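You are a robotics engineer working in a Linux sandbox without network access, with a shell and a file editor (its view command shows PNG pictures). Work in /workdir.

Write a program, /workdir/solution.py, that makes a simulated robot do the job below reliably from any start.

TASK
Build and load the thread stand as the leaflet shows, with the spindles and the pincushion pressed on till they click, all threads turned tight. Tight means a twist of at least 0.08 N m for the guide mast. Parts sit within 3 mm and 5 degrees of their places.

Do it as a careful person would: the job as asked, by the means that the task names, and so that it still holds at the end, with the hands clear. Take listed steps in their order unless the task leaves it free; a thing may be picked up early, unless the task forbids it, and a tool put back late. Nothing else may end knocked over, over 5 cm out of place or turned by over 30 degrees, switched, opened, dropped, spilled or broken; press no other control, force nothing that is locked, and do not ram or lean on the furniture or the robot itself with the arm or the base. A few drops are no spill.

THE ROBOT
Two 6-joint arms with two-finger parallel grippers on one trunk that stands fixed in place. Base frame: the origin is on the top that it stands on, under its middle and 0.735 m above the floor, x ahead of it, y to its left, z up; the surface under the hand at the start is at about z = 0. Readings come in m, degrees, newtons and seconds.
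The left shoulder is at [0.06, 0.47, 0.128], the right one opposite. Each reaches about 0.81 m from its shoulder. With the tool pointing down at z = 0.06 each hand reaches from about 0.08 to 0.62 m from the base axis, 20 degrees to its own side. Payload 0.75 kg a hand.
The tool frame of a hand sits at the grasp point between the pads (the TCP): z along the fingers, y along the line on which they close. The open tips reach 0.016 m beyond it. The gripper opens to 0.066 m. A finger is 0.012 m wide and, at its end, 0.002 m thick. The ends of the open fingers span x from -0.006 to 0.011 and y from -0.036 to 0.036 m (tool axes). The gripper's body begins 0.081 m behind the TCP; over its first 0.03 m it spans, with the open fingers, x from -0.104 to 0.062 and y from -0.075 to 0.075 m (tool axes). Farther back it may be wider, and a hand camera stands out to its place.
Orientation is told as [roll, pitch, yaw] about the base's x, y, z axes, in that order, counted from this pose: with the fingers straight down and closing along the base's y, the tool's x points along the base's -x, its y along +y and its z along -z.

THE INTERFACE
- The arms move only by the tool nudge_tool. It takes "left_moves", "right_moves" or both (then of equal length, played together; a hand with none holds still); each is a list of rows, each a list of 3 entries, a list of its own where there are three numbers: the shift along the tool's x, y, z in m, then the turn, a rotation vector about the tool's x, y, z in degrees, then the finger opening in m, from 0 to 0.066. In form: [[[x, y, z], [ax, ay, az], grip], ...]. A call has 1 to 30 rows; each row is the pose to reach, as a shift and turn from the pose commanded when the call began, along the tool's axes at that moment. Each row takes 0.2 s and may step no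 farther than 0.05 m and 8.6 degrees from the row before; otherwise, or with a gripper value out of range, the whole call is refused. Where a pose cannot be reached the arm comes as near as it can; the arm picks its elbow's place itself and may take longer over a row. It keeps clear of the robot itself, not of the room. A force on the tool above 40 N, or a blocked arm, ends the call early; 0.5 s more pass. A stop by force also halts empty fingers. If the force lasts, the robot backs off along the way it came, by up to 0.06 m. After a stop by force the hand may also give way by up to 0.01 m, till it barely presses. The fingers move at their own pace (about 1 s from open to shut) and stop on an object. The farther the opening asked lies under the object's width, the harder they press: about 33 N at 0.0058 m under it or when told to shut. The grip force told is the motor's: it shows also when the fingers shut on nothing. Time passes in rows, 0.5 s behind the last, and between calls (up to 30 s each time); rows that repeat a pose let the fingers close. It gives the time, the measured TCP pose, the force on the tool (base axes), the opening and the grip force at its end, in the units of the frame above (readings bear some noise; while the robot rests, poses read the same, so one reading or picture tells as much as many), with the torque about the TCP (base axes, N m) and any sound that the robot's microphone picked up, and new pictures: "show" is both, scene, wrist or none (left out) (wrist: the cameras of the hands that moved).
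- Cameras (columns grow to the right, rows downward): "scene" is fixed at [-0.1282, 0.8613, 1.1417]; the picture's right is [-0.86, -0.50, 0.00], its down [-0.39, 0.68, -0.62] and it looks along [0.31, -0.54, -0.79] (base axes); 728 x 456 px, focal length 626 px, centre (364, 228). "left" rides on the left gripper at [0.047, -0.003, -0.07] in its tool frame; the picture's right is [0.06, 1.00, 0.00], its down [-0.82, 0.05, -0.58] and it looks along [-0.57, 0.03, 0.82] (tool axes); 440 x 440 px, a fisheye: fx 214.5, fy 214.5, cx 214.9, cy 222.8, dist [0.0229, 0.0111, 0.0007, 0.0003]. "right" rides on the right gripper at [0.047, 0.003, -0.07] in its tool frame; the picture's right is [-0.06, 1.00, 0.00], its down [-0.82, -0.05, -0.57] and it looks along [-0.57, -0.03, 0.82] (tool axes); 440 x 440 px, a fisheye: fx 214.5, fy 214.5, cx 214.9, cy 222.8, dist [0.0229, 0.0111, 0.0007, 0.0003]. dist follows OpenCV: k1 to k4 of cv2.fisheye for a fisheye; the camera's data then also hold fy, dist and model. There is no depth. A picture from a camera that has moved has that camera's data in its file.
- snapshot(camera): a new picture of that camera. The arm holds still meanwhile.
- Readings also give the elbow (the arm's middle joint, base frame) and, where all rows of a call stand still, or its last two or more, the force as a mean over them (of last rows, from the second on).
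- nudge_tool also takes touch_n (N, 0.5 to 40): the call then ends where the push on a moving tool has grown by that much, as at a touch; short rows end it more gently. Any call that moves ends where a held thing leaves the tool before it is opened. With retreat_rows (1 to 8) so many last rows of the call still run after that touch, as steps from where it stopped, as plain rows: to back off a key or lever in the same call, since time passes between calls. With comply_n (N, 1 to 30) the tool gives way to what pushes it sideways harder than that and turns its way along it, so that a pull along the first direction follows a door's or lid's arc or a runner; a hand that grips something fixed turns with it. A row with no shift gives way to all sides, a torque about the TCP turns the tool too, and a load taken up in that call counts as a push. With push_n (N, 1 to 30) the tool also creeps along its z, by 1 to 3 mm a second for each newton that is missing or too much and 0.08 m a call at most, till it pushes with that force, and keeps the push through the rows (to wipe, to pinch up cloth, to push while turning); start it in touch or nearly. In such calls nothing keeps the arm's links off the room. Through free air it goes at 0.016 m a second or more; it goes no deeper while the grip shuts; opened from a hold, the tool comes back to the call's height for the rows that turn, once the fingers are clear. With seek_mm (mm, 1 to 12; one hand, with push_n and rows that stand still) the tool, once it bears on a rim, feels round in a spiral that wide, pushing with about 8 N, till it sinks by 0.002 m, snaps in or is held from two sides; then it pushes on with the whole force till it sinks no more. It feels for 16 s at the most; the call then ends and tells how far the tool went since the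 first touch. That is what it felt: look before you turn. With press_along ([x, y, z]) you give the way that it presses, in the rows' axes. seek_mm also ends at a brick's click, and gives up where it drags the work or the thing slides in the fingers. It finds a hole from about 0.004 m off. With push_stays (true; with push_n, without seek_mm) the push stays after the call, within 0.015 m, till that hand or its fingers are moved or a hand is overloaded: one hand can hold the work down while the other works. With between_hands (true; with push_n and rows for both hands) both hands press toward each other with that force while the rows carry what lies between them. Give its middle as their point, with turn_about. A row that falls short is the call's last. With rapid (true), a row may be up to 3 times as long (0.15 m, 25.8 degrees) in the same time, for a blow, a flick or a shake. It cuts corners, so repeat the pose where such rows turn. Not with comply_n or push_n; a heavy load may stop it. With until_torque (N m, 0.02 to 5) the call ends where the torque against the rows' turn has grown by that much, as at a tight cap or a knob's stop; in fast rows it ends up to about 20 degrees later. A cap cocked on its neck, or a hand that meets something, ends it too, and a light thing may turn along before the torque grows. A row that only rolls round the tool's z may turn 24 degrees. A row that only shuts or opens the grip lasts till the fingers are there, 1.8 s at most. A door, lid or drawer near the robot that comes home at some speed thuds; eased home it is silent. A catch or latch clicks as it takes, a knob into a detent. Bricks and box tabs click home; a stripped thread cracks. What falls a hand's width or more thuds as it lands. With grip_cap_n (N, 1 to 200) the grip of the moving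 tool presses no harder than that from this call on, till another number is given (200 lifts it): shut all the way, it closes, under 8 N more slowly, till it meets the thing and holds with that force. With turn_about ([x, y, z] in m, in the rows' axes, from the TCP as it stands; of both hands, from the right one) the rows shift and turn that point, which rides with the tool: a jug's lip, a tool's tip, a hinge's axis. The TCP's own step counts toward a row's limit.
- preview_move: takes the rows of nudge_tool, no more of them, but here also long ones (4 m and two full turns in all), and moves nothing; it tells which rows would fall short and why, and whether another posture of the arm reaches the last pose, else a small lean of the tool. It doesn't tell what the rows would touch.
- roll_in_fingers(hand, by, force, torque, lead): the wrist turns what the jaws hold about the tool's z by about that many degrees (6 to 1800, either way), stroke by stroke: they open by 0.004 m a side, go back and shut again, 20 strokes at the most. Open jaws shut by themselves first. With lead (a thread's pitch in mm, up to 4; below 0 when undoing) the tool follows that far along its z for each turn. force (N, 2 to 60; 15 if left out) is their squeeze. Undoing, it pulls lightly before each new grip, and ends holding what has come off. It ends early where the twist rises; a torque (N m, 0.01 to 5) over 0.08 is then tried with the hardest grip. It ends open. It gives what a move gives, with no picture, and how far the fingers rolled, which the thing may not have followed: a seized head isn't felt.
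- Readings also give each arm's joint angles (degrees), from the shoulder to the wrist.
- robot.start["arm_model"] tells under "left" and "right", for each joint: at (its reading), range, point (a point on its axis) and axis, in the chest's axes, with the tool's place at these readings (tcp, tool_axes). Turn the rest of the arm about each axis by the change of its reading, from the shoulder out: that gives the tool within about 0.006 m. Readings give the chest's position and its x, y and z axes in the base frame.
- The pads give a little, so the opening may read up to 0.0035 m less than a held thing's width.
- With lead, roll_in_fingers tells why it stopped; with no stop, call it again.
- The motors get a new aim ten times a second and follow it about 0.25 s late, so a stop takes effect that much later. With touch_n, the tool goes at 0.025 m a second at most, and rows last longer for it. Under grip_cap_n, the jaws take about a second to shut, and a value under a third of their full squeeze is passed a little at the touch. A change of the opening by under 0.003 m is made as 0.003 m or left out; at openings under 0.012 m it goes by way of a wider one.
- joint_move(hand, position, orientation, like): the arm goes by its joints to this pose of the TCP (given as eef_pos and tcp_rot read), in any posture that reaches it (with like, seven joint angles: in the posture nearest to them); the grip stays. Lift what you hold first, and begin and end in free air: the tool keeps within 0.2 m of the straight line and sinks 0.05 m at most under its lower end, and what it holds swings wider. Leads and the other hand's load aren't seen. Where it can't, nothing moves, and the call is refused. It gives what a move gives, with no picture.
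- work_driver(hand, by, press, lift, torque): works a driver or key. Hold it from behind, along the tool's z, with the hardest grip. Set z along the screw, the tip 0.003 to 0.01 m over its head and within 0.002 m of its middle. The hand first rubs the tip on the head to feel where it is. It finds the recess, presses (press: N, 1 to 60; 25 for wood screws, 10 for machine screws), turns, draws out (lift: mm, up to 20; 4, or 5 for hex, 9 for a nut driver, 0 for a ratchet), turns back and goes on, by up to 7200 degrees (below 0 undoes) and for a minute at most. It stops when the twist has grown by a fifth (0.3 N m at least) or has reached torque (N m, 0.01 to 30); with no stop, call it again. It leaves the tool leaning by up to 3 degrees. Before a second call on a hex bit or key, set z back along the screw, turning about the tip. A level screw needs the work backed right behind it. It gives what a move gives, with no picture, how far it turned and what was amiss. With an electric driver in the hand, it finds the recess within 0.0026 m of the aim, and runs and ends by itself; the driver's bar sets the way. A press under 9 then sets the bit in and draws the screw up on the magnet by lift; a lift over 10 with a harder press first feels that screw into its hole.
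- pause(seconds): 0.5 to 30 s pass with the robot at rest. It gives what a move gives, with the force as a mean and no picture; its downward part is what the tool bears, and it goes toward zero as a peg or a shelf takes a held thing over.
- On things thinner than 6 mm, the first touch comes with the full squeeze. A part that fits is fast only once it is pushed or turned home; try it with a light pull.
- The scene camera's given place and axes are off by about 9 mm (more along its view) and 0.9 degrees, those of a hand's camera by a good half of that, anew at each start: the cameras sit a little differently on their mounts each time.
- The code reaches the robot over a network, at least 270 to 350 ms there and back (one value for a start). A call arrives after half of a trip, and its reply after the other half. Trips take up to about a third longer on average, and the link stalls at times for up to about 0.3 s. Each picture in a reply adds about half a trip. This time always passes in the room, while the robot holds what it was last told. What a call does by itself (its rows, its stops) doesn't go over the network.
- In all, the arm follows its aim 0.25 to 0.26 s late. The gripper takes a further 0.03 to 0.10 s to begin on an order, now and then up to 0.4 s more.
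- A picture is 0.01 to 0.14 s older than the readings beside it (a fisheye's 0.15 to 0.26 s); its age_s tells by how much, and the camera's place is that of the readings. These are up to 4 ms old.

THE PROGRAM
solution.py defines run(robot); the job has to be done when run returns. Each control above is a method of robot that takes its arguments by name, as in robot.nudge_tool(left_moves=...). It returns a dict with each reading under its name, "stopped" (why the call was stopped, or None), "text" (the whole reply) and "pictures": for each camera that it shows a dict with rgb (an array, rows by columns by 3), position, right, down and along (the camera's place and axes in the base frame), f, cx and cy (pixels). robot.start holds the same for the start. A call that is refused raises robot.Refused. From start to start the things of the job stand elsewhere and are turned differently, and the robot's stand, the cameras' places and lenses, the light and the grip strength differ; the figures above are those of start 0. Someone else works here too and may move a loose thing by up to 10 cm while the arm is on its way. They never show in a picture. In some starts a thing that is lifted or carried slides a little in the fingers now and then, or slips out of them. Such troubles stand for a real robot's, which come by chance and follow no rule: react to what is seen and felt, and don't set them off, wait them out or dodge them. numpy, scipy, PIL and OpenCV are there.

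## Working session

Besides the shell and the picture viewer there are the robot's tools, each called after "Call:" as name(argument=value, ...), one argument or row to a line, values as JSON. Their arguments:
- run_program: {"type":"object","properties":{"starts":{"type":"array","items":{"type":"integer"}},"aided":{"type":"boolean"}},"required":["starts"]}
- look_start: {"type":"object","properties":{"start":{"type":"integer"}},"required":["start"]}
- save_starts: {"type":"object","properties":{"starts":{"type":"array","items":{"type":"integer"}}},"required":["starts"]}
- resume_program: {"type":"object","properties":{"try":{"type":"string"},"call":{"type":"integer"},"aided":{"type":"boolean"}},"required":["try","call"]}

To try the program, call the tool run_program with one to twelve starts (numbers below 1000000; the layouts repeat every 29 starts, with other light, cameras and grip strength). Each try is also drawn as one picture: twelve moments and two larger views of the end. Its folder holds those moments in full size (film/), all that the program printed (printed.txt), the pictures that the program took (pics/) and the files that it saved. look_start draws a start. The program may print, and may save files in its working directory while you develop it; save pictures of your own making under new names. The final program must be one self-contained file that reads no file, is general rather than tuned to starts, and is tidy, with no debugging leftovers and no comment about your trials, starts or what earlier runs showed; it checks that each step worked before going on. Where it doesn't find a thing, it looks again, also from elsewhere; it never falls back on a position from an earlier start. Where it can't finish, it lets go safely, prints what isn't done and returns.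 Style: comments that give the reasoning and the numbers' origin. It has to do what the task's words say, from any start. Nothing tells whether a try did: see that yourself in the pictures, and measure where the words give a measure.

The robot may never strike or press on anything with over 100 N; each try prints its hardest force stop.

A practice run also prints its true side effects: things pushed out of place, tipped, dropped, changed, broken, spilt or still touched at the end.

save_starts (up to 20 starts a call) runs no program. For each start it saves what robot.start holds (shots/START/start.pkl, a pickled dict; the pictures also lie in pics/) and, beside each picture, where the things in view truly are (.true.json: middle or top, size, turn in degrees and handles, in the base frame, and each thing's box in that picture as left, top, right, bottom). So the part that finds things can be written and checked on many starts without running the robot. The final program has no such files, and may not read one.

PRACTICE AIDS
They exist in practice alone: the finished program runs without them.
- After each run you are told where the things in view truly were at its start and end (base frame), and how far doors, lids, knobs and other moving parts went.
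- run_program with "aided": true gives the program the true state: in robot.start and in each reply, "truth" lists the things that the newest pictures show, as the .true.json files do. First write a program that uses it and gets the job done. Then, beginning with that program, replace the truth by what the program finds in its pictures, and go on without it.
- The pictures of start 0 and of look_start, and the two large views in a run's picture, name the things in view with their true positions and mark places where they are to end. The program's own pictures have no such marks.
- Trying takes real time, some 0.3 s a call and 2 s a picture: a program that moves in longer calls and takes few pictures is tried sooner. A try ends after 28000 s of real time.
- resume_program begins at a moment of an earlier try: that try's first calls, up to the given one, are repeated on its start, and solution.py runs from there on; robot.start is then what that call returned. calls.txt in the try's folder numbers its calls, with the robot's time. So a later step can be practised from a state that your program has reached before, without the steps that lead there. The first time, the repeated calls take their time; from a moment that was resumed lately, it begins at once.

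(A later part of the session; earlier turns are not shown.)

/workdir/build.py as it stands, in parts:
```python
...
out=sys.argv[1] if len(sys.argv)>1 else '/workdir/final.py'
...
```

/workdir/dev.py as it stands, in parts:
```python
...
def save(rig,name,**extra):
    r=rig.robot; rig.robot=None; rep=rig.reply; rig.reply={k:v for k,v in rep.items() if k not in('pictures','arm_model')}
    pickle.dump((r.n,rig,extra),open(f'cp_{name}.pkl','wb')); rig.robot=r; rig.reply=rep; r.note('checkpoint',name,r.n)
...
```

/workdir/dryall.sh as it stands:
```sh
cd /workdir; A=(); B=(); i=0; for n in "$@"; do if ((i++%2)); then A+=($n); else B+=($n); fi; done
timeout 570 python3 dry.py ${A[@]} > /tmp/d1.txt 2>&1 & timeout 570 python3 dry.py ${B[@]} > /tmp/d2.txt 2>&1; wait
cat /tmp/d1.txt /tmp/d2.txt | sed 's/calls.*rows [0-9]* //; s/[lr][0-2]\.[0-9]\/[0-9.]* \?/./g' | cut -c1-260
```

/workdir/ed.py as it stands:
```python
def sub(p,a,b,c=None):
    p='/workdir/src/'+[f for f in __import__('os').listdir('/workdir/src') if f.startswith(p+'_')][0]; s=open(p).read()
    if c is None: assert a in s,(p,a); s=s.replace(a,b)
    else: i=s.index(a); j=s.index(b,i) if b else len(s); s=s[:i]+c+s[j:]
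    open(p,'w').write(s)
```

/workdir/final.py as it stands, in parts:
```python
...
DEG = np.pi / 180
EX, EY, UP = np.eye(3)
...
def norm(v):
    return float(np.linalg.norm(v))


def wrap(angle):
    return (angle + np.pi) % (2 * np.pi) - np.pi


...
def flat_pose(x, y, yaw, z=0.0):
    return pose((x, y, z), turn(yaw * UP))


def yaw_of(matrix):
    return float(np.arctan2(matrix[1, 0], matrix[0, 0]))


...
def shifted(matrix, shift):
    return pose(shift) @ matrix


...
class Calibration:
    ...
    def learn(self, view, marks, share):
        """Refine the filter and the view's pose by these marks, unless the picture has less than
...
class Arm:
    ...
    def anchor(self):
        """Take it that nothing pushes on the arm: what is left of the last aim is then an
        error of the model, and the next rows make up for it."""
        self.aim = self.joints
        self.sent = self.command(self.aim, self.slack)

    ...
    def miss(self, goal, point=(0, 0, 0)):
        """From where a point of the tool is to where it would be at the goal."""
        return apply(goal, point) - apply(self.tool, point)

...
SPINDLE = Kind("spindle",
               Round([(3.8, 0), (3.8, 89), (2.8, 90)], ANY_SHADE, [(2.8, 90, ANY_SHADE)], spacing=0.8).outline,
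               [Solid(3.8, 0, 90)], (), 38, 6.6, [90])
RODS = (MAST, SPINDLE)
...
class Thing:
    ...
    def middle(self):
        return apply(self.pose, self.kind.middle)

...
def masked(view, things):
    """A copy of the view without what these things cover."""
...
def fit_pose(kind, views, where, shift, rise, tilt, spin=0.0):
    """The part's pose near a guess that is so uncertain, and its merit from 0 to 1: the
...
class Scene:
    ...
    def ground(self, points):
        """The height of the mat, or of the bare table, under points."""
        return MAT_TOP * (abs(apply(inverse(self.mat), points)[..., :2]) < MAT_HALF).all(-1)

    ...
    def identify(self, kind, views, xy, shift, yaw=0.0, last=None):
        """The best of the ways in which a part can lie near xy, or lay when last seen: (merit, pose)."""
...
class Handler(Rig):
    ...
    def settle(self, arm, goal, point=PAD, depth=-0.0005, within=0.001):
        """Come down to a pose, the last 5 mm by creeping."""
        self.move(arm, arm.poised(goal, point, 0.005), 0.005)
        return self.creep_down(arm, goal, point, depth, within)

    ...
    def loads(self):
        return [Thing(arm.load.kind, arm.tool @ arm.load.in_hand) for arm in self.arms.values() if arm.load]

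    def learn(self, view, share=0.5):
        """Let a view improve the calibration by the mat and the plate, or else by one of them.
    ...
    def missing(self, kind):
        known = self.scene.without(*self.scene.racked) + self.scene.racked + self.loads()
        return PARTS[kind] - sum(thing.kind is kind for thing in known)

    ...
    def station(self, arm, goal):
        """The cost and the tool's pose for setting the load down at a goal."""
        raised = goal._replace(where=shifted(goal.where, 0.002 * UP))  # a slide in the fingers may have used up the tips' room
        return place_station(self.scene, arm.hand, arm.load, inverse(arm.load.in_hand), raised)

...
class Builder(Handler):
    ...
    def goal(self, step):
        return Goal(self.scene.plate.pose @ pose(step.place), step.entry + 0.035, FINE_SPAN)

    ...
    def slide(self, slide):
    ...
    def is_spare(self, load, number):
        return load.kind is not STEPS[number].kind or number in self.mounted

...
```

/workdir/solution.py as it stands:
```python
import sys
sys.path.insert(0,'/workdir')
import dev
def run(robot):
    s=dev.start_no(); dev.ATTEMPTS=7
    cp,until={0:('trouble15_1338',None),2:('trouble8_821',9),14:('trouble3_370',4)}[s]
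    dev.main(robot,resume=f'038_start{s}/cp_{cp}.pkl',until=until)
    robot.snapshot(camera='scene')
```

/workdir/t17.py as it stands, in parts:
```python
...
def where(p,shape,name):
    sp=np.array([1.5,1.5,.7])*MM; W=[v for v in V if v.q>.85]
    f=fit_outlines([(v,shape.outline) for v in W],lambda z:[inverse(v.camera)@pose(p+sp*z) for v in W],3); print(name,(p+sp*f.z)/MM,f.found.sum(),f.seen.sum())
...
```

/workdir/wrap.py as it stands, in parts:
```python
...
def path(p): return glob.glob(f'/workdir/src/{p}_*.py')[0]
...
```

```bash
cd /workdir && PYTHONPATH=/workdir python3 - <<'E'
from ed import sub
sub('p8','''            off = norm(miss[:2]) + 0.11 * abs(turned) + 1e-6  # only the bar can be turned amiss; its holes are 0.11 m out
''','''            # Only the bar can be turned amiss; its holes are 0.11 m out.
            off = norm(miss[:2]) + 0.11 * abs(turned) + 1e-6
''')
sub('p8','''        views = [masked(view, self.loads() + [rod for rod in self.scene.things if rod.carrier is anchor]) for view in views]
''','''        rods = [rod for rod in self.scene.things if rod.carrier is anchor]
        views = [masked(view, self.loads() + rods) for view in views]
''')
sub('p8','''        merit, where = self.scene.identify(anchor.kind, views, anchor.middle[:2], 0.004, yaw_of(anchor.pose), anchor.pose)
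''','''        merit, where = self.scene.identify(anchor.kind, views, anchor.middle[:2], 0.004,
                                           yaw_of(anchor.pose), anchor.pose)
''')
sub('p8','''        self.settle(arm, tool, depth=0.003 if lying else -0.0005)  # for a lying rod, till the fingertips touch the ground
''','''        # For a lying rod, it goes on till the fingertips touch the ground.
        self.settle(arm, tool, depth=0.003 if lying else -0.0005)
''')
sub('p8','''        raised = goal._replace(where=shifted(goal.where, 0.002 * UP))  # a slide in the fingers may have used up the tips' room
''','''        # A slide in the fingers may have used up the tips' room.
        raised = goal._replace(where=shifted(goal.where, 0.002 * UP))
''')
sub('p9','''                if any([self.learn(view, 0.75) for view in views]):  # once one view has fixed it, the others need show less
''','''                # Once one view has fixed it, the others need show less.
                if any([self.learn(view, 0.75) for view in views]):
''')
sub('p9','''            count = 2 + int((1 + 0.4 * slide.bent) * norm(end[:3, 3] - start[:3, 3]) / 0.006 + abs(wrap(yaw_of(end) - yaw_of(start))) / (2.5 * DEG))
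''','''            count = 2 + int((1 + 0.4 * slide.bent) * norm(end[:3, 3] - start[:3, 3]) / 0.006
                            + abs(wrap(yaw_of(end) - yaw_of(start))) / (2.5 * DEG))
''')
sub('p9','''            aim = flat_pose(radius * np.cos(angle), radius * np.sin(angle), 3 * radius * np.sin(1.7 * angle), step.entry + height)
''','''            aim = flat_pose(radius * np.cos(angle), radius * np.sin(angle), 3 * radius * np.sin(1.7 * angle),
                            step.entry + height)
''')
sub('p9','''            where, merit = fit_pose(thing.kind, near, thing.pose, 0.0008, 0.0015, 0.7 * DEG, 0 if thing.kind.round else 0.3 * DEG)
''','''            where, merit = fit_pose(thing.kind, near, thing.pose, 0.0008, 0.0015, 0.7 * DEG,
                                    0 if thing.kind.round else 0.3 * DEG)
''')
sub('p9','''        for arm in self.arms.values():
            regrip = self.scene.retries % 3 == 0 and (step.kind not in RODS or self.scene.retries > 3)  # rods roll and topple
            if arm.load and (regrip or self.is_spare(arm.load, number) or not np.isfinite(self.station(arm, self.goal(step))[0])):
''','''        # Every third failure, a part is taken anew. Rods roll and topple, so they are put down only later.
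        regrip = self.scene.retries % 3 == 0 and (step.kind not in RODS or self.scene.retries > 3)
        for arm in self.arms.values():
            if arm.load and (regrip or self.is_spare(arm.load, number)
                             or not np.isfinite(self.station(arm, self.goal(step))[0])):
''')
sub('p9','''        if (step.kind is not SPINDLE and self.missing(step.kind) > 0 and number not in self.mounted and lost_at is not None
                and norm((lost_at - self.goal(step).where[:3, 3])[:2]) < 0.04):
''','''        if (step.kind is not SPINDLE and self.missing(step.kind) > 0 and number not in self.mounted
                and lost_at is not None and norm((lost_at - self.goal(step).where[:3, 3])[:2]) < 0.04):
''')
E
python3 build.py && cp final.py solution.py && rm -rf bak/src_run042 && cp -r src bak/src_run042 && cp final.py bak/final_run042.py
python3 -m pyflakes final.py 2>&1 | head; grep -n -i -E "start ?[0-9]|run [0-9]|trial|layout|debug|open\(|pickle" final.py | cut -c1-170; bash dryall.sh 0 13
```

```text
unused: []
2787 lines; 0 over 120
python3.13: No module named pyflakes
392:    """The step of z that puts the most points on an edge, by ever narrower random trials."""
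403:        trials = mean + rng.standard_normal((800, len(ways))) @ factor.T
404:        index = np.clip(((trials @ moves.T + reach) / PROFILE_STEP + 0.5).astype(int), 0, soft.shape[1] - 1)
405:        score = 60 * soft[rows, index].mean(1) - 0.5 * ((trials @ ways + z) ** 2).sum(1)
406:        best = trials[np.argsort(-score)[:30]]
1317:            trials = [self.laid(kind, xy + about_z(heading)[:2, :2] @ [1.5 * along, aside], heading + 12 * turned)
1320:            merits = np.max([streak_merits(kind, views, np.array(trials), layer) + bias
1322:            where = trials[merits.argmax()]
1540:    trials = (shifted(tool, shift * outward) for shift in sorted(np.linspace(-0.2, 0.2, 21), key=abs))
1541:    return next((trial for trial in trials if strain(hand, trial) < np.inf), None)
1955:        trials = np.mgrid[-4:4.1, round((lowest_hold - held_at) / MM):(highest_hold - held_at) / MM]
1956:        aside, sunk = MM * trials.reshape(2, -1)
2249:        load, trial, view = arm.load, copy.copy(arm.load), masked(view, [])
2250:        points = apply(trial.in_hand, trial.kind.points)
2253:        if not track(trial, view, self.calibration.camera_in_tool(arm.hand), True):
2255:        tops = [view.pixels(apply(view.tool @ rod.in_hand, 2 * rod.kind.middle)) for rod in (trial, load)]
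2257:            load.in_hand, load.doubt = trial.in_hand, load.doubt + np.diag(play_in_hand(load.kind)) ** 2
13 ok 40s |  [288. 176.] -90 ['cone', 'guid'] 0.0; aside cohol0.2 gubal1.6 blcor1.3 blbor0.8 bebor0.8 pibor0.8 | cost .............r6.3/0.3 ...
0 ok 47s |  [288. 160.] -105 ['cone', 'cone', 'guid'] 0.0; aside cohol0.8 cohol2.3 gubal1.6 blcor1.1 becor1.3 blbor0.7 bebor0.8 pibor0.9 | cost ............l5.2/0.4 .r7.2/0.3 ...
```

```bash
cd /workdir && python3 - <<'E'
import symtable,builtins,importlib.util
src=open('solution.py').read()
spec=importlib.util.spec_from_file_location('s','solution.py'); m=importlib.util.module_from_spec(spec); spec.loader.exec_module(m)
bad=set()
def walk(t):
    for s in t.get_symbols():
        if s.is_global() and s.is_referenced() and not hasattr(m,s.get_name()) and not hasattr(builtins,s.get_name()): bad.add((t.get_name(),s.get_name()))
    for c in t.get_children(): walk(c)
walk(symtable.symtable(src,'s','exec')); print('undefined:',bad); print('truth' in src, cmp:=open('final.py').read()==src)
E
df -h /workdir | tail -1; free -m | head -2
```

```text
undefined: {('top', 'c'), ('top', 'x'), ('top', 'solid'), ('top', 'hole'), ('top', 'colour'), ('top', 'bobbin'), ('top', 'number'), ('top', 'z'), ('top', 'angle'), ('top', 'pin'), ('top', 'stud'), ('top', 'section'), ('top', 'step'), ('top', 'y'), ('top', 'name')}
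False True
/dev/vda        252G   14G   69G  17% /
               total        used        free      shared  buff/cache   available
Mem:            3984         458        3436          13         369        3526
```

Call:
run_program(
  starts=[2001,2002,2003,2004,2005,2008,2009,2012,2014,2017,2018,2019],
  aided=false,
)

```text
start 2001: the program ran to its end; ended at 2160 s after 1300 calls; force stops 0; side effects: none; picture: runs/042_start2001/film.png
truly, at the start (base frame, m): thread stand base middle [0.399, -0.003, 0.024], turned -179.0 degrees; cone holder middle [0.347, 0.147, 0.024], turned -18.0 degrees; quilting thread cone middle [0.502, -0.246, 0.042], turned -2.0 degrees; large metal bobbin middle [0.36, -0.21, 0.015], turned 90.0 degrees; cone holder middle [0.375, 0.33, 0.024], turned 90.0 degrees; quilting thread cone middle [0.441, -0.126, 0.042], turned 126.0 degrees; large metal bobbin middle [0.32, -0.332, 0.015], turned 13.0 degrees; cone holder middle [0.317, 0.207, 0.024], turned 81.0 degrees; quilting thread cone middle [0.545, -0.391, 0.039], turned -48.0 degrees; large metal bobbin middle [0.369, -0.124, 0.015], turned 166.0 degrees; thread guide bar middle [0.304, 0.413, 0.014], turned -76.0 degrees; steel spindle middle [0.47, 0.375, 0.058], turned 90.0 degrees; steel spindle middle [0.47, 0.33, 0.058], turned 90.0 degrees; steel spindle middle [0.47, 0.285, 0.058], turned 90.0 degrees; guide mast middle [0.47, 0.42, 0.088], turned 90.0 degrees; guide mast middle [0.47, 0.24, 0.088], turned 90.0 degrees
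truly, at the end (base frame, m): thread stand base middle [0.296, 0.195, 0.024], turned 75.0 degrees; quilting thread cone middle [0.278, 0.129, 0.06], turned 23.0 degrees; large metal bobbin middle [0.322, 0.117, 0.029], turned -92.0 degrees; quilting thread cone middle [0.297, 0.195, 0.06], turned -169.0 degrees; large metal bobbin middle [0.341, 0.183, 0.029], turned -158.0 degrees; quilting thread cone middle [0.315, 0.261, 0.06], turned 38.0 degrees; large metal bobbin middle [0.359, 0.248, 0.029], turned -66.0 degrees; thread guide bar middle [0.251, 0.209, 0.163], turned -105.0 degrees; steel spindle middle [0.314, 0.261, 0.058], turned 88.0 degrees; steel spindle middle [0.296, 0.195, 0.058], turned 116.0 degrees; steel spindle middle [0.278, 0.13, 0.058], turned 146.0 degrees; guide mast middle [0.222, 0.102, 0.098], turned 6.0 degrees; guide mast middle [0.28, 0.314, 0.098], turned 55.0 degrees; red pincushion middle [0.367, 0.29, 0.037], turned -90.0 degrees; drilled parts block middle [0.466, 0.333, 0.02], turned -91.0 degrees; thread project board middle [0.38, 0.05, 0.005], turned -90.0 degrees
mast: the base is no longer where it was
mast: the base is no longer where it was
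guide bar: the guide bar is no longer where it was
The thread stand is built and loaded.

start 2002: the program ran to its end; ended at 2019 s after 1198 calls; force stops 0; side effects: none; picture: runs/042_start2002/film.png
truly, at the start (base frame, m): thread stand base middle [0.472, 0.054, 0.024], turned 84.0 degrees; cone holder middle [0.389, 0.351, 0.024], turned -32.0 degrees; quilting thread cone middle [0.523, -0.275, 0.042], turned -44.0 degrees; large metal bobbin middle [0.314, -0.218, 0.015], turned -43.0 degrees; cone holder middle [0.395, 0.454, 0.024], turned -85.0 degrees; quilting thread cone middle [0.502, -0.144, 0.042], turned -80.0 degrees; large metal bobbin middle [0.348, -0.292, 0.015], turned -85.0 degrees; cone holder middle [0.56, 0.401, 0.021], turned 169.0 degrees; quilting thread cone middle [0.383, -0.473, 0.033], turned -101.0 degrees; large metal bobbin middle [0.312, -0.16, 0.015], turned 162.0 degrees; thread guide bar middle [0.211, 0.151, 0.014], turned 81.0 degrees; steel spindle middle [0.47, 0.375, 0.058], turned 90.0 degrees; steel spindle middle [0.47, 0.33, 0.058], turned 90.0 degrees; steel spindle middle [0.47, 0.285, 0.058], turned 90.0 degrees; guide mast middle [0.47, 0.42, 0.088], turned 90.0 degrees; guide mast middle [0.47, 0.24, 0.088], turned 90.0 degrees
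truly, at the end (base frame, m): thread stand base middle [0.333, 0.15, 0.024], turned 90.0 degrees; quilting thread cone middle [0.334, 0.082, 0.06], turned 7.0 degrees; large metal bobbin middle [0.379, 0.083, 0.029], turned -16.0 degrees; quilting thread cone middle [0.334, 0.149, 0.06], turned 26.0 degrees; large metal bobbin middle [0.38, 0.15, 0.029], turned -42.0 degrees; quilting thread cone middle [0.334, 0.216, 0.06], turned 113.0 degrees; large metal bobbin middle [0.38, 0.218, 0.029], turned 131.0 degrees; thread guide bar middle [0.287, 0.15, 0.163], turned 90.0 degrees; steel spindle middle [0.333, 0.218, 0.058], turned 21.0 degrees; steel spindle middle [0.333, 0.15, 0.058], turned 110.0 degrees; steel spindle middle [0.333, 0.082, 0.058], turned 161.0 degrees; guide mast middle [0.286, 0.04, 0.098], turned 0.0 degrees; guide mast middle [0.286, 0.26, 0.098], turned 80.0 degrees; red pincushion middle [0.376, 0.26, 0.037], turned 171.0 degrees; drilled parts block middle [0.468, 0.331, 0.02], turned -91.0 degrees; thread project board middle [0.38, 0.05, 0.005], turned -90.0 degrees
pincushion: the pincushion is no longer where it was
The thread stand is built and loaded.

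start 2003: the program ran to its end; ended at 1962 s after 1213 calls; force stops 0; side effects: none; picture: runs/042_start2003/film.png
truly, at the start (base frame, m): thread stand base middle [0.381, 0.024, 0.024], turned 178.0 degrees; cone holder middle [0.386, 0.349, 0.024], turned -98.0 degrees; quilting thread cone middle [0.469, -0.494, 0.039], turned -16.0 degrees; large metal bobbin middle [0.325, -0.438, 0.015], turned -50.0 degrees; cone holder middle [0.564, 0.217, 0.02], turned 114.0 degrees; quilting thread cone middle [0.515, -0.21, 0.042], turned -145.0 degrees; large metal bobbin middle [0.317, -0.305, 0.015], turned -140.0 degrees; cone holder middle [0.561, 0.325, 0.021], turned -84.0 degrees; quilting thread cone middle [0.51, -0.392, 0.042], turned -32.0 degrees; large metal bobbin middle [0.365, -0.135, 0.015], turned 125.0 degrees; thread guide bar middle [0.25, 0.283, 0.014], turned -46.0 degrees; steel spindle middle [0.47, 0.275, 0.058], turned 90.0 degrees; steel spindle middle [0.47, 0.23, 0.058], turned 90.0 degrees; steel spindle middle [0.47, 0.185, 0.058], turned 90.0 degrees; guide mast middle [0.47, 0.32, 0.088], turned 90.0 degrees; guide mast middle [0.47, 0.14, 0.088], turned 90.0 degrees
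truly, at the end (base frame, m): thread stand base middle [0.307, 0.161, 0.024], turned 104.0 degrees; quilting thread cone middle [0.322, 0.095, 0.06], turned 160.0 degrees; large metal bobbin middle [0.367, 0.106, 0.029], turned 170.0 degrees; quilting thread cone middle [0.307, 0.16, 0.06], turned -33.0 degrees; large metal bobbin middle [0.352, 0.172, 0.029], turned 69.0 degrees; quilting thread cone middle [0.292, 0.226, 0.06], turned -45.0 degrees; large metal bobbin middle [0.335, 0.238, 0.029], turned -93.0 degrees; thread guide bar middle [0.261, 0.15, 0.163], turned -76.0 degrees; steel spindle middle [0.323, 0.095, 0.058], turned -177.0 degrees; steel spindle middle [0.307, 0.161, 0.058], turned 113.0 degrees; steel spindle middle [0.29, 0.227, 0.058], turned -26.0 degrees; guide mast middle [0.287, 0.043, 0.098], turned 24.0 degrees; guide mast middle [0.235, 0.256, 0.098], turned 74.0 degrees; red pincushion middle [0.322, 0.278, 0.037], turned 86.0 degrees; drilled parts block middle [0.468, 0.231, 0.02], turned -90.0 degrees; thread project board middle [0.38, -0.05, 0.005], turned -90.0 degrees
The thread stand is built and loaded.

start 2004: the program ran to its end; ended at 2014 s after 1284 calls; force stops 0; side effects: none; picture: runs/042_start2004/film.png
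truly, at the start (base frame, m): thread stand base middle [0.38, 0.05, 0.024], turned -90.0 degrees; cone holder middle [0.405, 0.416, 0.024], turned 72.0 degrees; quilting thread cone middle [0.451, -0.47, 0.033], turned 84.0 degrees; large metal bobbin middle [0.327, -0.177, 0.015], turned 62.0 degrees; cone holder middle [0.342, 0.257, 0.024], turned -73.0 degrees; quilting thread cone middle [0.511, 0.086, 0.042], turned 54.0 degrees; large metal bobbin middle [0.358, -0.294, 0.015], turned -152.0 degrees; cone holder middle [0.531, 0.435, 0.024], turned -178.0 degrees; quilting thread cone middle [0.497, -0.316, 0.042], turned 164.0 degrees; large metal bobbin middle [0.359, -0.368, 0.015], turned 177.0 degrees; thread guide bar middle [0.249, 0.126, 0.014], turned 105.0 degrees; steel spindle middle [0.47, 0.375, 0.058], turned 90.0 degrees; steel spindle middle [0.47, 0.33, 0.058], turned 90.0 degrees; steel spindle middle [0.47, 0.285, 0.058], turned 90.0 degrees; guide mast middle [0.47, 0.42, 0.088], turned 90.0 degrees; guide mast middle [0.47, 0.24, 0.088], turned 90.0 degrees
truly, at the end (base frame, m): thread stand base middle [0.285, 0.177, 0.024], turned -90.0 degrees; quilting thread cone middle [0.286, 0.244, 0.06], turned -146.0 degrees; large metal bobbin middle [0.24, 0.245, 0.029], turned 148.0 degrees; quilting thread cone middle [0.285, 0.176, 0.06], turned 113.0 degrees; large metal bobbin middle [0.24, 0.177, 0.029], turned -43.0 degrees; quilting thread cone middle [0.285, 0.109, 0.06], turned -83.0 degrees; large metal bobbin middle [0.239, 0.108, 0.029], turned -123.0 degrees; thread guide bar middle [0.333, 0.176, 0.163], turned 89.0 degrees; steel spindle middle [0.285, 0.109, 0.058], turned -79.0 degrees; steel spindle middle [0.285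, 0.177, 0.058], turned 121.0 degrees; steel spindle middle [0.286, 0.245, 0.058], turned 60.0 degrees; guide mast middle [0.333, 0.286, 0.098], turned 90.0 degrees; guide mast middle [0.331, 0.066, 0.098], turned 77.0 degrees; red pincushion middle [0.241, 0.067, 0.037], turned -13.0 degrees; drilled parts block middle [0.468, 0.331, 0.02], turned -90.0 degrees; thread project board middle [0.38, 0.05, 0.005], turned -90.0 degrees
mast: the cone holder is no longer where it was
cone holder: no hand can take the cone holder as it seems to lie
spindle: the spindle isn't fast
The thread stand is built and loaded.

start 2005: the program ran to its end; ended at 1944 s after 1267 calls; force stops 0; side effects: none; picture: runs/042_start2005/film.png
truly, at the start (base frame, m): thread stand base middle [0.38, 0.05, 0.024], turned -90.0 degrees; cone holder middle [0.388, 0.336, 0.024], turned -87.0 degrees; quilting thread cone middle [0.446, -0.465, 0.033], turned 110.0 degrees; large metal bobbin middle [0.347, -0.378, 0.015], turned 7.0 degrees; cone holder middle [0.435, 0.492, 0.02], turned -64.0 degrees; quilting thread cone middle [0.494, -0.021, 0.042], turned -147.0 degrees; large metal bobbin middle [0.321, -0.111, 0.015], turned -1.0 degrees; cone holder middle [0.368, 0.234, 0.024], turned -155.0 degrees; quilting thread cone middle [0.432, -0.34, 0.042], turned 3.0 degrees; large metal bobbin middle [0.348, -0.218, 0.015], turned -172.0 degrees; thread guide bar middle [0.224, 0.317, 0.014], turned -137.0 degrees; steel spindle middle [0.47, 0.375, 0.058], turned 90.0 degrees; steel spindle middle [0.47, 0.33, 0.058], turned 90.0 degrees; steel spindle middle [0.47, 0.285, 0.058], turned 90.0 degrees; guide mast middle [0.47, 0.42, 0.088], turned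 90.0 degrees; guide mast middle [0.47, 0.24, 0.088], turned 90.0 degrees
truly, at the end (base frame, m): thread stand base middle [0.292, 0.163, 0.024], turned -106.0 degrees; quilting thread cone middle [0.311, 0.228, 0.06], turned -115.0 degrees; large metal bobbin middle [0.267, 0.241, 0.029], turned 113.0 degrees; quilting thread cone middle [0.294, 0.163, 0.06], turned -104.0 degrees; large metal bobbin middle [0.248, 0.175, 0.029], turned 97.0 degrees; quilting thread cone middle [0.274, 0.098, 0.06], turned 148.0 degrees; large metal bobbin middle [0.23, 0.111, 0.029], turned -63.0 degrees; thread guide bar middle [0.338, 0.149, 0.163], turned 74.0 degrees; steel spindle middle [0.292, 0.163, 0.058], turned 104.0 degrees; steel spindle middle [0.311, 0.228, 0.058], turned 46.0 degrees; guide mast middle [0.368, 0.256, 0.098], turned 65.0 degrees; guide mast middle [0.307, 0.044, 0.098], turned 64.0 degrees; red pincushion middle [0.22, 0.069, 0.037], turned -158.0 degrees; drilled parts block middle [0.467, 0.331, 0.02], turned -90.0 degrees; thread project board middle [0.38, 0.05, 0.005], turned -90.0 degrees
cone holder: the cone holder is no longer where it was
spindle: the spindle isn't fast
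pink cone: the pink cone sticks on its holder
The thread stand is built and loaded.

start 2008: the program ran to its end; ended at 2242 s after 1424 calls; force stops 0; side effects: none; picture: runs/042_start2008/film.png
truly, at the start (base frame, m): thread stand base middle [0.383, -0.002, 0.024], turned -90.0 degrees; cone holder middle [0.398, 0.271, 0.024], turned -176.0 degrees; quilting thread cone middle [0.54, -0.392, 0.042], turned 128.0 degrees; large metal bobbin middle [0.314, -0.18, 0.015], turned -162.0 degrees; cone holder middle [0.358, 0.17, 0.024], turned -12.0 degrees; quilting thread cone middle [0.517, -0.168, 0.042], turned 48.0 degrees; large metal bobbin middle [0.337, -0.35, 0.015], turned -178.0 degrees; cone holder middle [0.541, 0.319, 0.024], turned -88.0 degrees; quilting thread cone middle [0.399, -0.45, 0.038], turned 78.0 degrees; large metal bobbin middle [0.35, -0.307, 0.015], turned 47.0 degrees; thread guide bar middle [0.226, 0.26, 0.014], turned 118.0 degrees; steel spindle middle [0.474, 0.323, 0.058], turned 90.0 degrees; steel spindle middle [0.474, 0.278, 0.058], turned 90.0 degrees; steel spindle middle [0.474, 0.233, 0.058], turned 90.0 degrees; guide mast middle [0.474, 0.368, 0.088], turned 90.0 degrees; guide mast middle [0.474, 0.188, 0.088], turned 90.0 degrees
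truly, at the end (base frame, m): thread stand base middle [0.261, 0.164, 0.024], turned -92.0 degrees; quilting thread cone middle [0.263, 0.232, 0.06], turned -94.0 degrees; large metal bobbin middle [0.218, 0.234, 0.029], turned -53.0 degrees; quilting thread cone middle [0.262, 0.162, 0.06], turned 147.0 degrees; large metal bobbin middle [0.215, 0.166, 0.029], turned -51.0 degrees; quilting thread cone middle [0.26, 0.096, 0.06], turned -128.0 degrees; large metal bobbin middle [0.213, 0.097, 0.029], turned 159.0 degrees; thread guide bar middle [0.309, 0.162, 0.163], turned 88.0 degrees; steel spindle middle [0.261, 0.164, 0.058], turned 67.0 degrees; steel spindle middle [0.263, 0.232, 0.058], turned 67.0 degrees; guide mast middle [0.311, 0.272, 0.098], turned 120.0 degrees; guide mast middle [0.305, 0.052, 0.098], turned 47.0 degrees; red pincushion middle [0.215, 0.055, 0.037], turned -43.0 degrees; drilled parts block middle [0.471, 0.282, 0.02], turned -90.0 degrees; thread project board middle [0.383, -0.001, 0.005], turned -90.0 degrees
mast: the mast doesn't go on
The thread stand is built and loaded.

start 2009: the program ran to its end; ended at 2043 s after 1316 calls; force stops 0; side effects: none; picture: runs/042_start2009/film.png
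truly, at the start (base frame, m): thread stand base middle [0.38, -0.05, 0.024], turned -90.0 degrees; cone holder middle [0.351, 0.153, 0.024], turned -76.0 degrees; quilting thread cone middle [0.546, -0.329, 0.042], turned 176.0 degrees; large metal bobbin middle [0.36, -0.31, 0.015], turned 90.0 degrees; cone holder middle [0.548, 0.332, 0.024], turned 172.0 degrees; quilting thread cone middle [0.505, -0.133, 0.042], turned 7.0 degrees; large metal bobbin middle [0.32, -0.436, 0.015], turned 170.0 degrees; cone holder middle [0.373, 0.216, 0.024], turned 7.0 degrees; quilting thread cone middle [0.428, -0.496, 0.039], turned -15.0 degrees; large metal bobbin middle [0.336, -0.252, 0.015], turned 67.0 degrees; thread guide bar middle [0.212, 0.276, 0.014], turned 135.0 degrees; steel spindle middle [0.47, 0.275, 0.058], turned 90.0 degrees; steel spindle middle [0.47, 0.23, 0.058], turned 90.0 degrees; steel spindle middle [0.47, 0.185, 0.058], turned 90.0 degrees; guide mast middle [0.47, 0.32, 0.088], turned 90.0 degrees; guide mast middle [0.47, 0.14, 0.088], turned 90.0 degrees
truly, at the end (base frame, m): thread stand base middle [0.269, 0.175, 0.024], turned -91.0 degrees; quilting thread cone middle [0.271, 0.243, 0.06], turned -52.0 degrees; large metal bobbin middle [0.224, 0.243, 0.029], turned -141.0 degrees; quilting thread cone middle [0.269, 0.176, 0.06], turned 96.0 degrees; large metal bobbin middle [0.223, 0.176, 0.029], turned -31.0 degrees; quilting thread cone middle [0.268, 0.106, 0.06], turned 111.0 degrees; large metal bobbin middle [0.222, 0.107, 0.029], turned 116.0 degrees; thread guide bar middle [0.316, 0.175, 0.163], turned 89.0 degrees; steel spindle middle [0.27, 0.243, 0.058], turned 68.0 degrees; steel spindle middle [0.269,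 0.175, 0.058], turned 128.0 degrees; guide mast middle [0.317, 0.284, 0.098], turned 78.0 degrees; guide mast middle [0.315, 0.064, 0.098], turned 80.0 degrees; red pincushion middle [0.225, 0.065, 0.037], turned 22.0 degrees; drilled parts block middle [0.467, 0.231, 0.02], turned -89.0 degrees; thread project board middle [0.38, -0.05, 0.005], turned -90.0 degrees
The thread stand is built and loaded.

start 2012: the program ran to its end; ended at 2048 s after 1261 calls; force stops 0; side effects: none; picture: runs/042_start2012/film.png
truly, at the start (base frame, m): thread stand base middle [0.412, 0.059, 0.024], turned -94.0 degrees; cone holder middle [0.329, 0.255, 0.024], turned 116.0 degrees; quilting thread cone middle [0.421, -0.2, 0.042], turned -50.0 degrees; large metal bobbin middle [0.356, -0.201, 0.015], turned 90.0 degrees; cone holder middle [0.338, 0.392, 0.024], turned 9.0 degrees; quilting thread cone middle [0.5, -0.148, 0.042], turned 3.0 degrees; large metal bobbin middle [0.366, -0.362, 0.015], turned -56.0 degrees; cone holder middle [0.536, 0.296, 0.024], turned -106.0 degrees; quilting thread cone middle [0.544, -0.268, 0.042], turned -23.0 degrees; large metal bobbin middle [0.357, -0.141, 0.015], turned 90.0 degrees; thread guide bar middle [0.189, 0.274, 0.01], turned -99.0 degrees; steel spindle middle [0.471, 0.383, 0.058], turned 90.0 degrees; steel spindle middle [0.47, 0.338, 0.058], turned 90.0 degrees; steel spindle middle [0.47, 0.293, 0.058], turned 90.0 degrees; guide mast middle [0.471, 0.428, 0.088], turned 90.0 degrees; guide mast middle [0.47, 0.248, 0.088], turned 90.0 degrees
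truly, at the end (base frame, m): thread stand base middle [0.318, 0.191, 0.024], turned -91.0 degrees; quilting thread cone middle [0.319, 0.258, 0.06], turned 41.0 degrees; large metal bobbin middle [0.272, 0.26, 0.029], turned -179.0 degrees; quilting thread cone middle [0.316, 0.192, 0.06], turned 64.0 degrees; large metal bobbin middle [0.272, 0.191, 0.029], turned 66.0 degrees; quilting thread cone middle [0.318, 0.122, 0.06], turned -64.0 degrees; large metal bobbin middle [0.271, 0.124, 0.029], turned 114.0 degrees; thread guide bar middle [0.364, 0.191, 0.163], turned -91.0 degrees; steel spindle middle [0.318, 0.191, 0.058], turned 120.0 degrees; steel spindle middle [0.319, 0.259, 0.058], turned 63.0 degrees; guide mast middle [0.366, 0.3, 0.098], turned 70.0 degrees; guide mast middle [0.363, 0.08, 0.098], turned 83.0 degrees; red pincushion middle [0.273, 0.082, 0.037], turned 134.0 degrees; drilled parts block middle [0.464, 0.339, 0.02], turned -91.0 degrees; thread project board middle [0.378, 0.059, 0.005], turned -90.0 degrees
The thread stand is built and loaded.

start 2014: the program ran to its end; ended at 2646 s after 1727 calls; force stops 0; side effects: none; picture: runs/042_start2014/film.png
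truly, at the start (base frame, m): thread stand base middle [0.378, 0.065, 0.024], turned -90.0 degrees; cone holder middle [0.34, 0.505, 0.021], turned 117.0 degrees; quilting thread cone middle [0.397, -0.328, 0.042], turned -121.0 degrees; large metal bobbin middle [0.339, -0.191, 0.015], turned 4.0 degrees; cone holder middle [0.557, 0.464, 0.021], turned 151.0 degrees; quilting thread cone middle [0.494, 0.023, 0.042], turned 73.0 degrees; large metal bobbin middle [0.36, -0.255, 0.015], turned 90.0 degrees; cone holder middle [0.344, 0.277, 0.024], turned 125.0 degrees; quilting thread cone middle [0.549, -0.336, 0.042], turned -115.0 degrees; large metal bobbin middle [0.316, -0.292, 0.015], turned -153.0 degrees; thread guide bar middle [0.249, 0.288, 0.014], turned -75.0 degrees; steel spindle middle [0.466, 0.39, 0.058], turned 90.0 degrees; steel spindle middle [0.466, 0.345, 0.058], turned 90.0 degrees; steel spindle middle [0.467, 0.3, 0.058], turned 90.0 degrees; guide mast middle [0.466, 0.435, 0.088], turned 90.0 degrees; guide mast middle [0.467, 0.255, 0.088], turned 90.0 degrees
truly, at the end (base frame, m): thread stand base middle [0.318, 0.16, 0.024], turned -77.0 degrees; quilting thread cone middle [0.302, 0.226, 0.06], turned -65.0 degrees; large metal bobbin middle [0.257, 0.216, 0.029], turned 115.0 degrees; quilting thread cone middle [0.316, 0.159, 0.06], turned 55.0 degrees; large metal bobbin middle [0.273, 0.15, 0.029], turned -131.0 degrees; quilting thread cone middle [0.331, 0.092, 0.06], turned -52.0 degrees; large metal bobbin middle [0.287, 0.083, 0.029], turned -50.0 degrees; thread guide bar middle [0.364, 0.169, 0.163], turned -78.0 degrees; steel spindle middle [0.318, 0.16, 0.058], turned 47.0 degrees; steel spindle middle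 [0.303, 0.226, 0.058], turned 75.0 degrees; guide mast middle [0.339, 0.277, 0.098], turned 103.0 degrees; guide mast middle [0.388, 0.063, 0.098], turned 83.0 degrees; red pincushion middle [0.3, 0.043, 0.037], turned 120.0 degrees; drilled parts block middle [0.463, 0.347, 0.02], turned -90.0 degrees; thread project board middle [0.378, 0.065, 0.005], turned -90.0 degrees
mast: the guide bar slipped out of the left hand
mast: the base is no longer where it was
spindle: the spindle doesn't go on
spindle: the spindle doesn't go on
spindle: the spindle doesn't go on
pink bobbin: the pink bobbin isn't in its place
The thread stand is built and loaded.

start 2017: the program ran to its end; ended at 1959 s after 1201 calls; force stops 0; side effects: none; picture: runs/042_start2017/film.png
truly, at the start (base frame, m): thread stand base middle [0.427, -0.01, 0.024], turned 2.0 degrees; cone holder middle [0.394, 0.4, 0.024], turned -30.0 degrees; quilting thread cone middle [0.56, -0.372, 0.039], turned 146.0 degrees; large metal bobbin middle [0.374, -0.385, 0.012], turned -5.0 degrees; cone holder middle [0.393, 0.467, 0.024], turned -34.0 degrees; quilting thread cone middle [0.531, -0.154, 0.042], turned -13.0 degrees; large metal bobbin middle [0.326, -0.339, 0.015], turned -85.0 degrees; cone holder middle [0.384, 0.32, 0.024], turned -89.0 degrees; quilting thread cone middle [0.541, -0.261, 0.042], turned 135.0 degrees; large metal bobbin middle [0.354, -0.18, 0.015], turned 161.0 degrees; thread guide bar middle [0.239, 0.373, 0.014], turned 32.0 degrees; steel spindle middle [0.47, 0.375, 0.058], turned 90.0 degrees; steel spindle middle [0.47, 0.33, 0.058], turned 90.0 degrees; steel spindle middle [0.47, 0.285, 0.058], turned 90.0 degrees; guide mast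 middle [0.47, 0.42, 0.088], turned 90.0 degrees; guide mast middle [0.47, 0.24, 0.088], turned 90.0 degrees
truly, at the end (base frame, m): thread stand base middle [0.321, 0.176, 0.024], turned -40.0 degrees; quilting thread cone middle [0.269, 0.219, 0.06], turned -28.0 degrees; large metal bobbin middle [0.239, 0.185, 0.029], turned -5.0 degrees; quilting thread cone middle [0.322, 0.175, 0.06], turned 48.0 degrees; large metal bobbin middle [0.291, 0.142, 0.029], turned -17.0 degrees; quilting thread cone middle [0.372, 0.133, 0.06], turned -143.0 degrees; large metal bobbin middle [0.343, 0.098, 0.029], turned -77.0 degrees; thread guide bar middle [0.351, 0.213, 0.163], turned -40.0 degrees; steel spindle middle [0.321, 0.176, 0.058], turned 113.0 degrees; steel spindle middle [0.269, 0.22, 0.058], turned 111.0 degrees; guide mast middle [0.267, 0.283, 0.098], turned 45.0 degrees; guide mast middle [0.436, 0.142, 0.098], turned 100.0 degrees; red pincushion middle [0.378, 0.073, 0.037], turned 175.0 degrees; drilled parts block middle [0.467, 0.331, 0.02], turned -90.0 degrees; thread project board middle [0.38, 0.05, 0.005], turned -90.0 degrees
mast: the mast isn't fast
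The thread stand is built and loaded.

start 2018: the program ran to its end; ended at 1900 s after 1241 calls; force stops 0; side effects: none; picture: runs/042_start2018/film.png
truly, at the start (base frame, m): thread stand base middle [0.444, 0.068, 0.024], turned -85.0 degrees; cone holder middle [0.437, 0.482, 0.024], turned -9.0 degrees; quilting thread cone middle [0.535, -0.291, 0.042], turned -153.0 degrees; large metal bobbin middle [0.356, -0.128, 0.015], turned 178.0 degrees; cone holder middle [0.381, 0.473, 0.024], turned 169.0 degrees; quilting thread cone middle [0.421, -0.152, 0.042], turned 170.0 degrees; large metal bobbin middle [0.319, -0.073, 0.015], turned -59.0 degrees; cone holder middle [0.472, 0.547, 0.015], turned 0.0 degrees; quilting thread cone middle [0.404, -0.446, 0.033], turned 126.0 degrees; large metal bobbin middle [0.377, -0.364, 0.015], turned -139.0 degrees; thread guide bar middle [0.296, 0.414, 0.014], turned -74.0 degrees; steel spindle middle [0.476, 0.378, 0.058], turned 90.0 degrees; steel spindle middle [0.476, 0.333, 0.058], turned 90.0 degrees; steel spindle middle [0.476, 0.288, 0.058], turned 90.0 degrees; guide mast middle [0.476, 0.423, 0.088], turned 90.0 degrees; guide mast middle [0.476, 0.243, 0.088], turned 90.0 degrees
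truly, at the end (base frame, m): thread stand base middle [0.291, 0.155, 0.024], turned -25.0 degrees; quilting thread cone middle [0.23, 0.186, 0.06], turned -166.0 degrees; large metal bobbin middle [0.21, 0.141, 0.029], turned -129.0 degrees; quilting thread cone middle [0.289, 0.155, 0.06], turned -82.0 degrees; large metal bobbin middle [0.271, 0.113, 0.029], turned 46.0 degrees; quilting thread cone middle [0.352, 0.126, 0.06], turned 18.0 degrees; large metal bobbin middle [0.333, 0.085, 0.029], turned 56.0 degrees; thread guide bar middle [0.31, 0.197, 0.163], turned -25.0 degrees; steel spindle middle [0.291, 0.155, 0.058], turned 106.0 degrees; steel spindle middle [0.229, 0.184, 0.058], turned 131.0 degrees; guide mast middle [0.211, 0.244, 0.098], turned 49.0 degrees; guide mast middle [0.41, 0.151, 0.098], turned 105.0 degrees; red pincushion middle [0.372, 0.07, 0.037], turned -6.0 degrees; drilled parts block middle [0.471, 0.334, 0.02], turned -91.0 degrees; thread project board middle [0.385, 0.054, 0.005], turned -90.0 degrees
The thread stand is built and loaded.

start 2019: the program ran to its end; ended at 2170 s after 1465 calls; force stops 0; side effects: none; picture: runs/042_start2019/film.png
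truly, at the start (base frame, m): thread stand base middle [0.38, 0.05, 0.024], turned -90.0 degrees; cone holder middle [0.402, 0.455, 0.024], turned -87.0 degrees; quilting thread cone middle [0.395, -0.396, 0.039], turned 86.0 degrees; large metal bobbin middle [0.38, -0.194, 0.015], turned -130.0 degrees; cone holder middle [0.349, 0.479, 0.024], turned 105.0 degrees; quilting thread cone middle [0.512, 0.087, 0.042], turned -56.0 degrees; large metal bobbin middle [0.379, -0.304, 0.015], turned 120.0 degrees; cone holder middle [0.329, 0.385, 0.024], turned 14.0 degrees; quilting thread cone middle [0.545, -0.324, 0.042], turned 157.0 degrees; large metal bobbin middle [0.335, -0.253, 0.015], turned -21.0 degrees; thread guide bar middle [0.258, 0.343, 0.014], turned -79.0 degrees; steel spindle middle [0.47, 0.375, 0.058], turned 90.0 degrees; steel spindle middle [0.47, 0.33, 0.058], turned 90.0 degrees; steel spindle middle [0.47, 0.285, 0.058], turned 90.0 degrees; guide mast middle [0.47, 0.42, 0.088], turned 90.0 degrees; guide mast middle [0.47, 0.24, 0.088], turned 90.0 degrees
truly, at the end (base frame, m): thread stand base middle [0.315, 0.192, 0.024], turned -62.0 degrees; quilting thread cone middle [0.283, 0.252, 0.06], turned -61.0 degrees; large metal bobbin middle [0.242, 0.231, 0.029], turned -74.0 degrees; quilting thread cone middle [0.317, 0.192, 0.06], turned -130.0 degrees; large metal bobbin middle [0.275, 0.171, 0.029], turned -94.0 degrees; quilting thread cone middle [0.348, 0.133, 0.06], turned -89.0 degrees; large metal bobbin middle [0.306, 0.111, 0.029], turned 100.0 degrees; thread guide bar middle [0.357, 0.215, 0.163], turned -62.0 degrees; steel spindle middle [0.315, 0.192, 0.058], turned 89.0 degrees; steel spindle middle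 [0.283, 0.252, 0.058], turned 93.0 degrees; guide mast middle [0.304, 0.312, 0.098], turned 69.0 degrees; guide mast middle [0.408, 0.118, 0.098], turned 88.0 degrees; red pincushion middle [0.329, 0.075, 0.037], turned 26.0 degrees; drilled parts block middle [0.467, 0.331, 0.02], turned -90.0 degrees; thread project board middle [0.38, 0.05, 0.005], turned -90.0 degrees; leaflet middle [0.671, 0.17, 0.133], turned -90.0 degrees
The thread stand is built and loaded.
```

```bash
cd /workdir; cmp solution.py bak/final_run042.py && echo same; ls runs/042_start2014 runs/042_start2014/film; head -c 900 runs/042_start2014/calls.txt; for d in runs/042_*; do echo $d snaps $(grep -c -i snap[^s] $d/calls.txt) pops $(grep -c -w pop $d/calls.txt) thud $(grep -c -i thud $d/calls.txt) crack $(grep -c -i crack $d/calls.txt); done
```

```text
same
runs/042_start2014:
calls.txt
film
film.png
pics
printed.txt
solution.py

runs/042_start2014/film:
00_0s.png
01_49s.png
02_145s.png
03_238s.png
04_374s.png
05_583s.png
06_938s.png
07_1164s.png
08_1434s.png
09_1763s.png
10_2173s.png
11_2646s.png
1 2.7 s nudge_tool
2 5.1 s nudge_tool
3 6.7 s nudge_tool
4 7.0 s snapshot
5 8.3 s nudge_tool
6 8.6 s snapshot
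7 10.0 s nudge_tool
8 10.3 s snapshot
9 13.7 s nudge_tool
10 14.0 s snapshot
11 16.7 s nudge_tool
12 17.0 s snapshot
13 21.0 s nudge_tool
14 21.3 s snapshot
15 23.8 s nudge_tool
16 24.1 s snapshot
17 26.3 s nudge_tool
18 26.6 s snapshot
19 31.2 s nudge_tool
20 31.5 s snapshot
21 35.1 s nudge_tool
22 37.5 s nudge_tool
23 39.1 s nudge_tool
24 39.3 s snapshot
25 40.7 s nudge_tool
26 41.0 s snapshot
27 42.3 s nudge_tool
28 42.6 s snapshot
29 46.0 s nudge_tool
30 46.3 s snapshot
31 49.1 s nudge_tool
32 49.4 s snapshot
33 53.3 s nudge_tool
34 53.6 s snapshot
35 56.2 s nudge_tool
36 56.5 s snapshot
37 58.6 s nudge_tool
38 58.9 s snapshot
39 63.5 s nudge_tool
40 63.8 s snapshot
41 67.3 s nudge_tool
42 88.4 s nudge_tool
43 88.7 s snapshot
44 97.8 s nudge_tool
45 104.7 s nudge_tool
46 108.runs/042_start2001 snaps 0 pops 0 thud 0 crack 0
runs/042_start2002 snaps 0 pops 0 thud 0 crack 0
runs/042_start2003 snaps 0 pops 0 thud 0 crack 0
runs/042_start2004 snaps 0 pops 0 thud 0 crack 0
runs/042_start2005 snaps 0 pops 0 thud 0 crack 0
runs/042_start2008 snaps 0 pops 0 thud 0 crack 0
runs/042_start2009 snaps 0 pops 0 thud 0 crack 0
runs/042_start2012 snaps 0 pops 0 thud 0 crack 0
runs/042_start2014 snaps 0 pops 0 thud 0 crack 0
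runs/042_start2017 snaps 0 pops 0 thud 0 crack 0
runs/042_start2018 snaps 0 pops 0 thud 0 crack 0
runs/042_start2019 snaps 0 pops 0 thud 0 crack 0
```

View /workdir/runs/042_start2014/film.png

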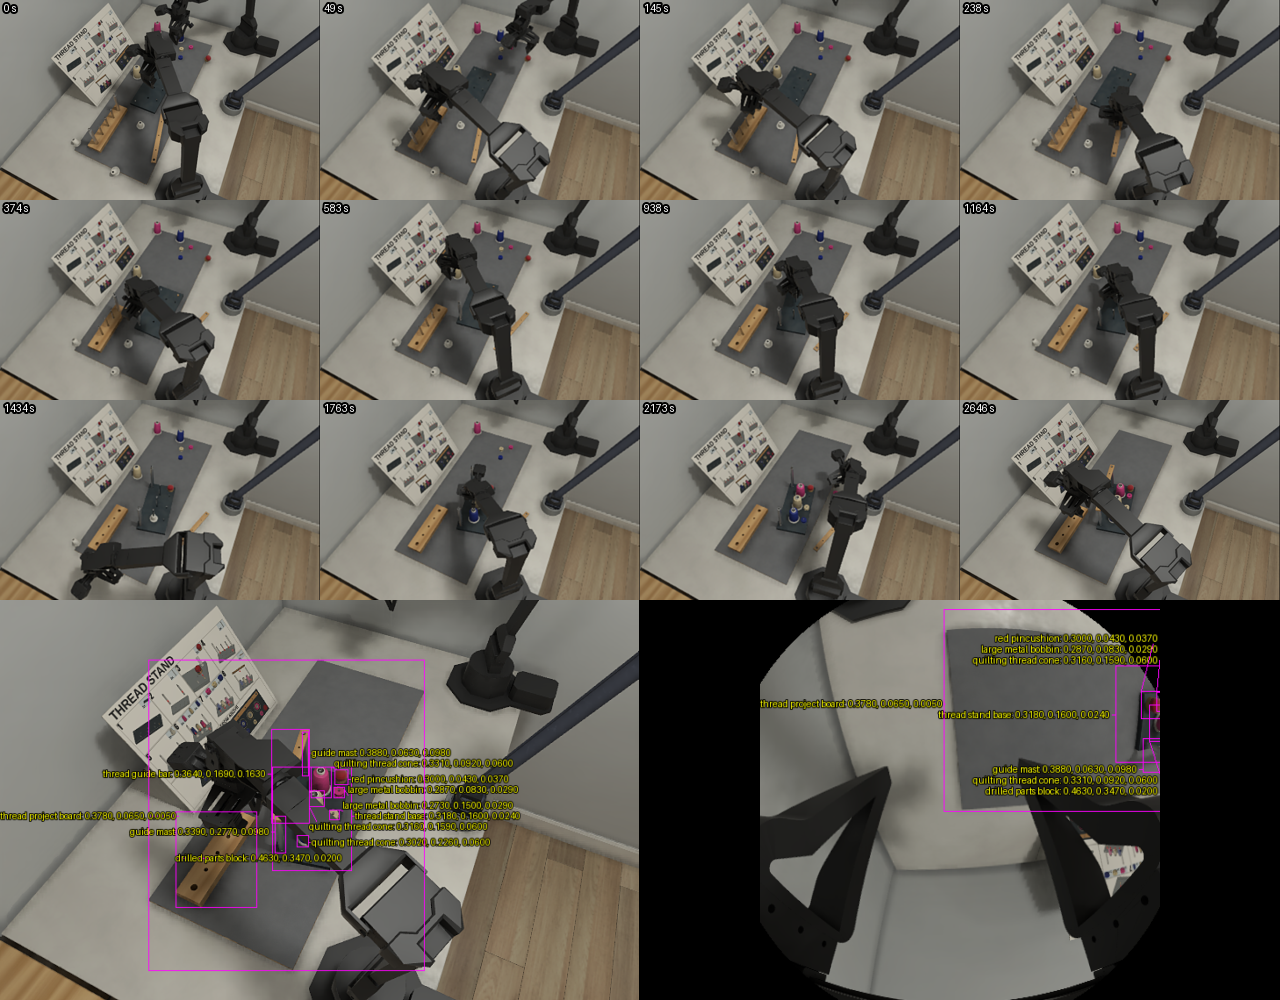

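```bash
cd /workdir && ls runs/042_start2014/pics | wc -l; ls runs/042_start2014/pics | tail -6; python3 - <<'E'
import glob,os
from PIL import Image,ImageDraw
D=sorted(glob.glob('runs/042_start*'))
M=Image.new('RGB',(4*440,3*440))
for i,d in enumerate(D):
    P=sorted((f for f in glob.glob(d+'/pics/*') if f.endswith(('.png','.jpg')) and 'scene' not in f),key=lambda f:int(os.path.basename(f).split('_')[0]))
    im=Image.open(P[-1]).convert('RGB'); ImageDraw.Draw(im).text((4,4),d[-4:]+' '+os.path.basename(P[-1]),fill='yellow'); M.paste(im,(i%4*440,i//4*440))
M.save('v/m.png')
E
```

```text
566
983_left.json
983_left.png
985_left.json
985_left.png
987_left.json
987_left.png
```

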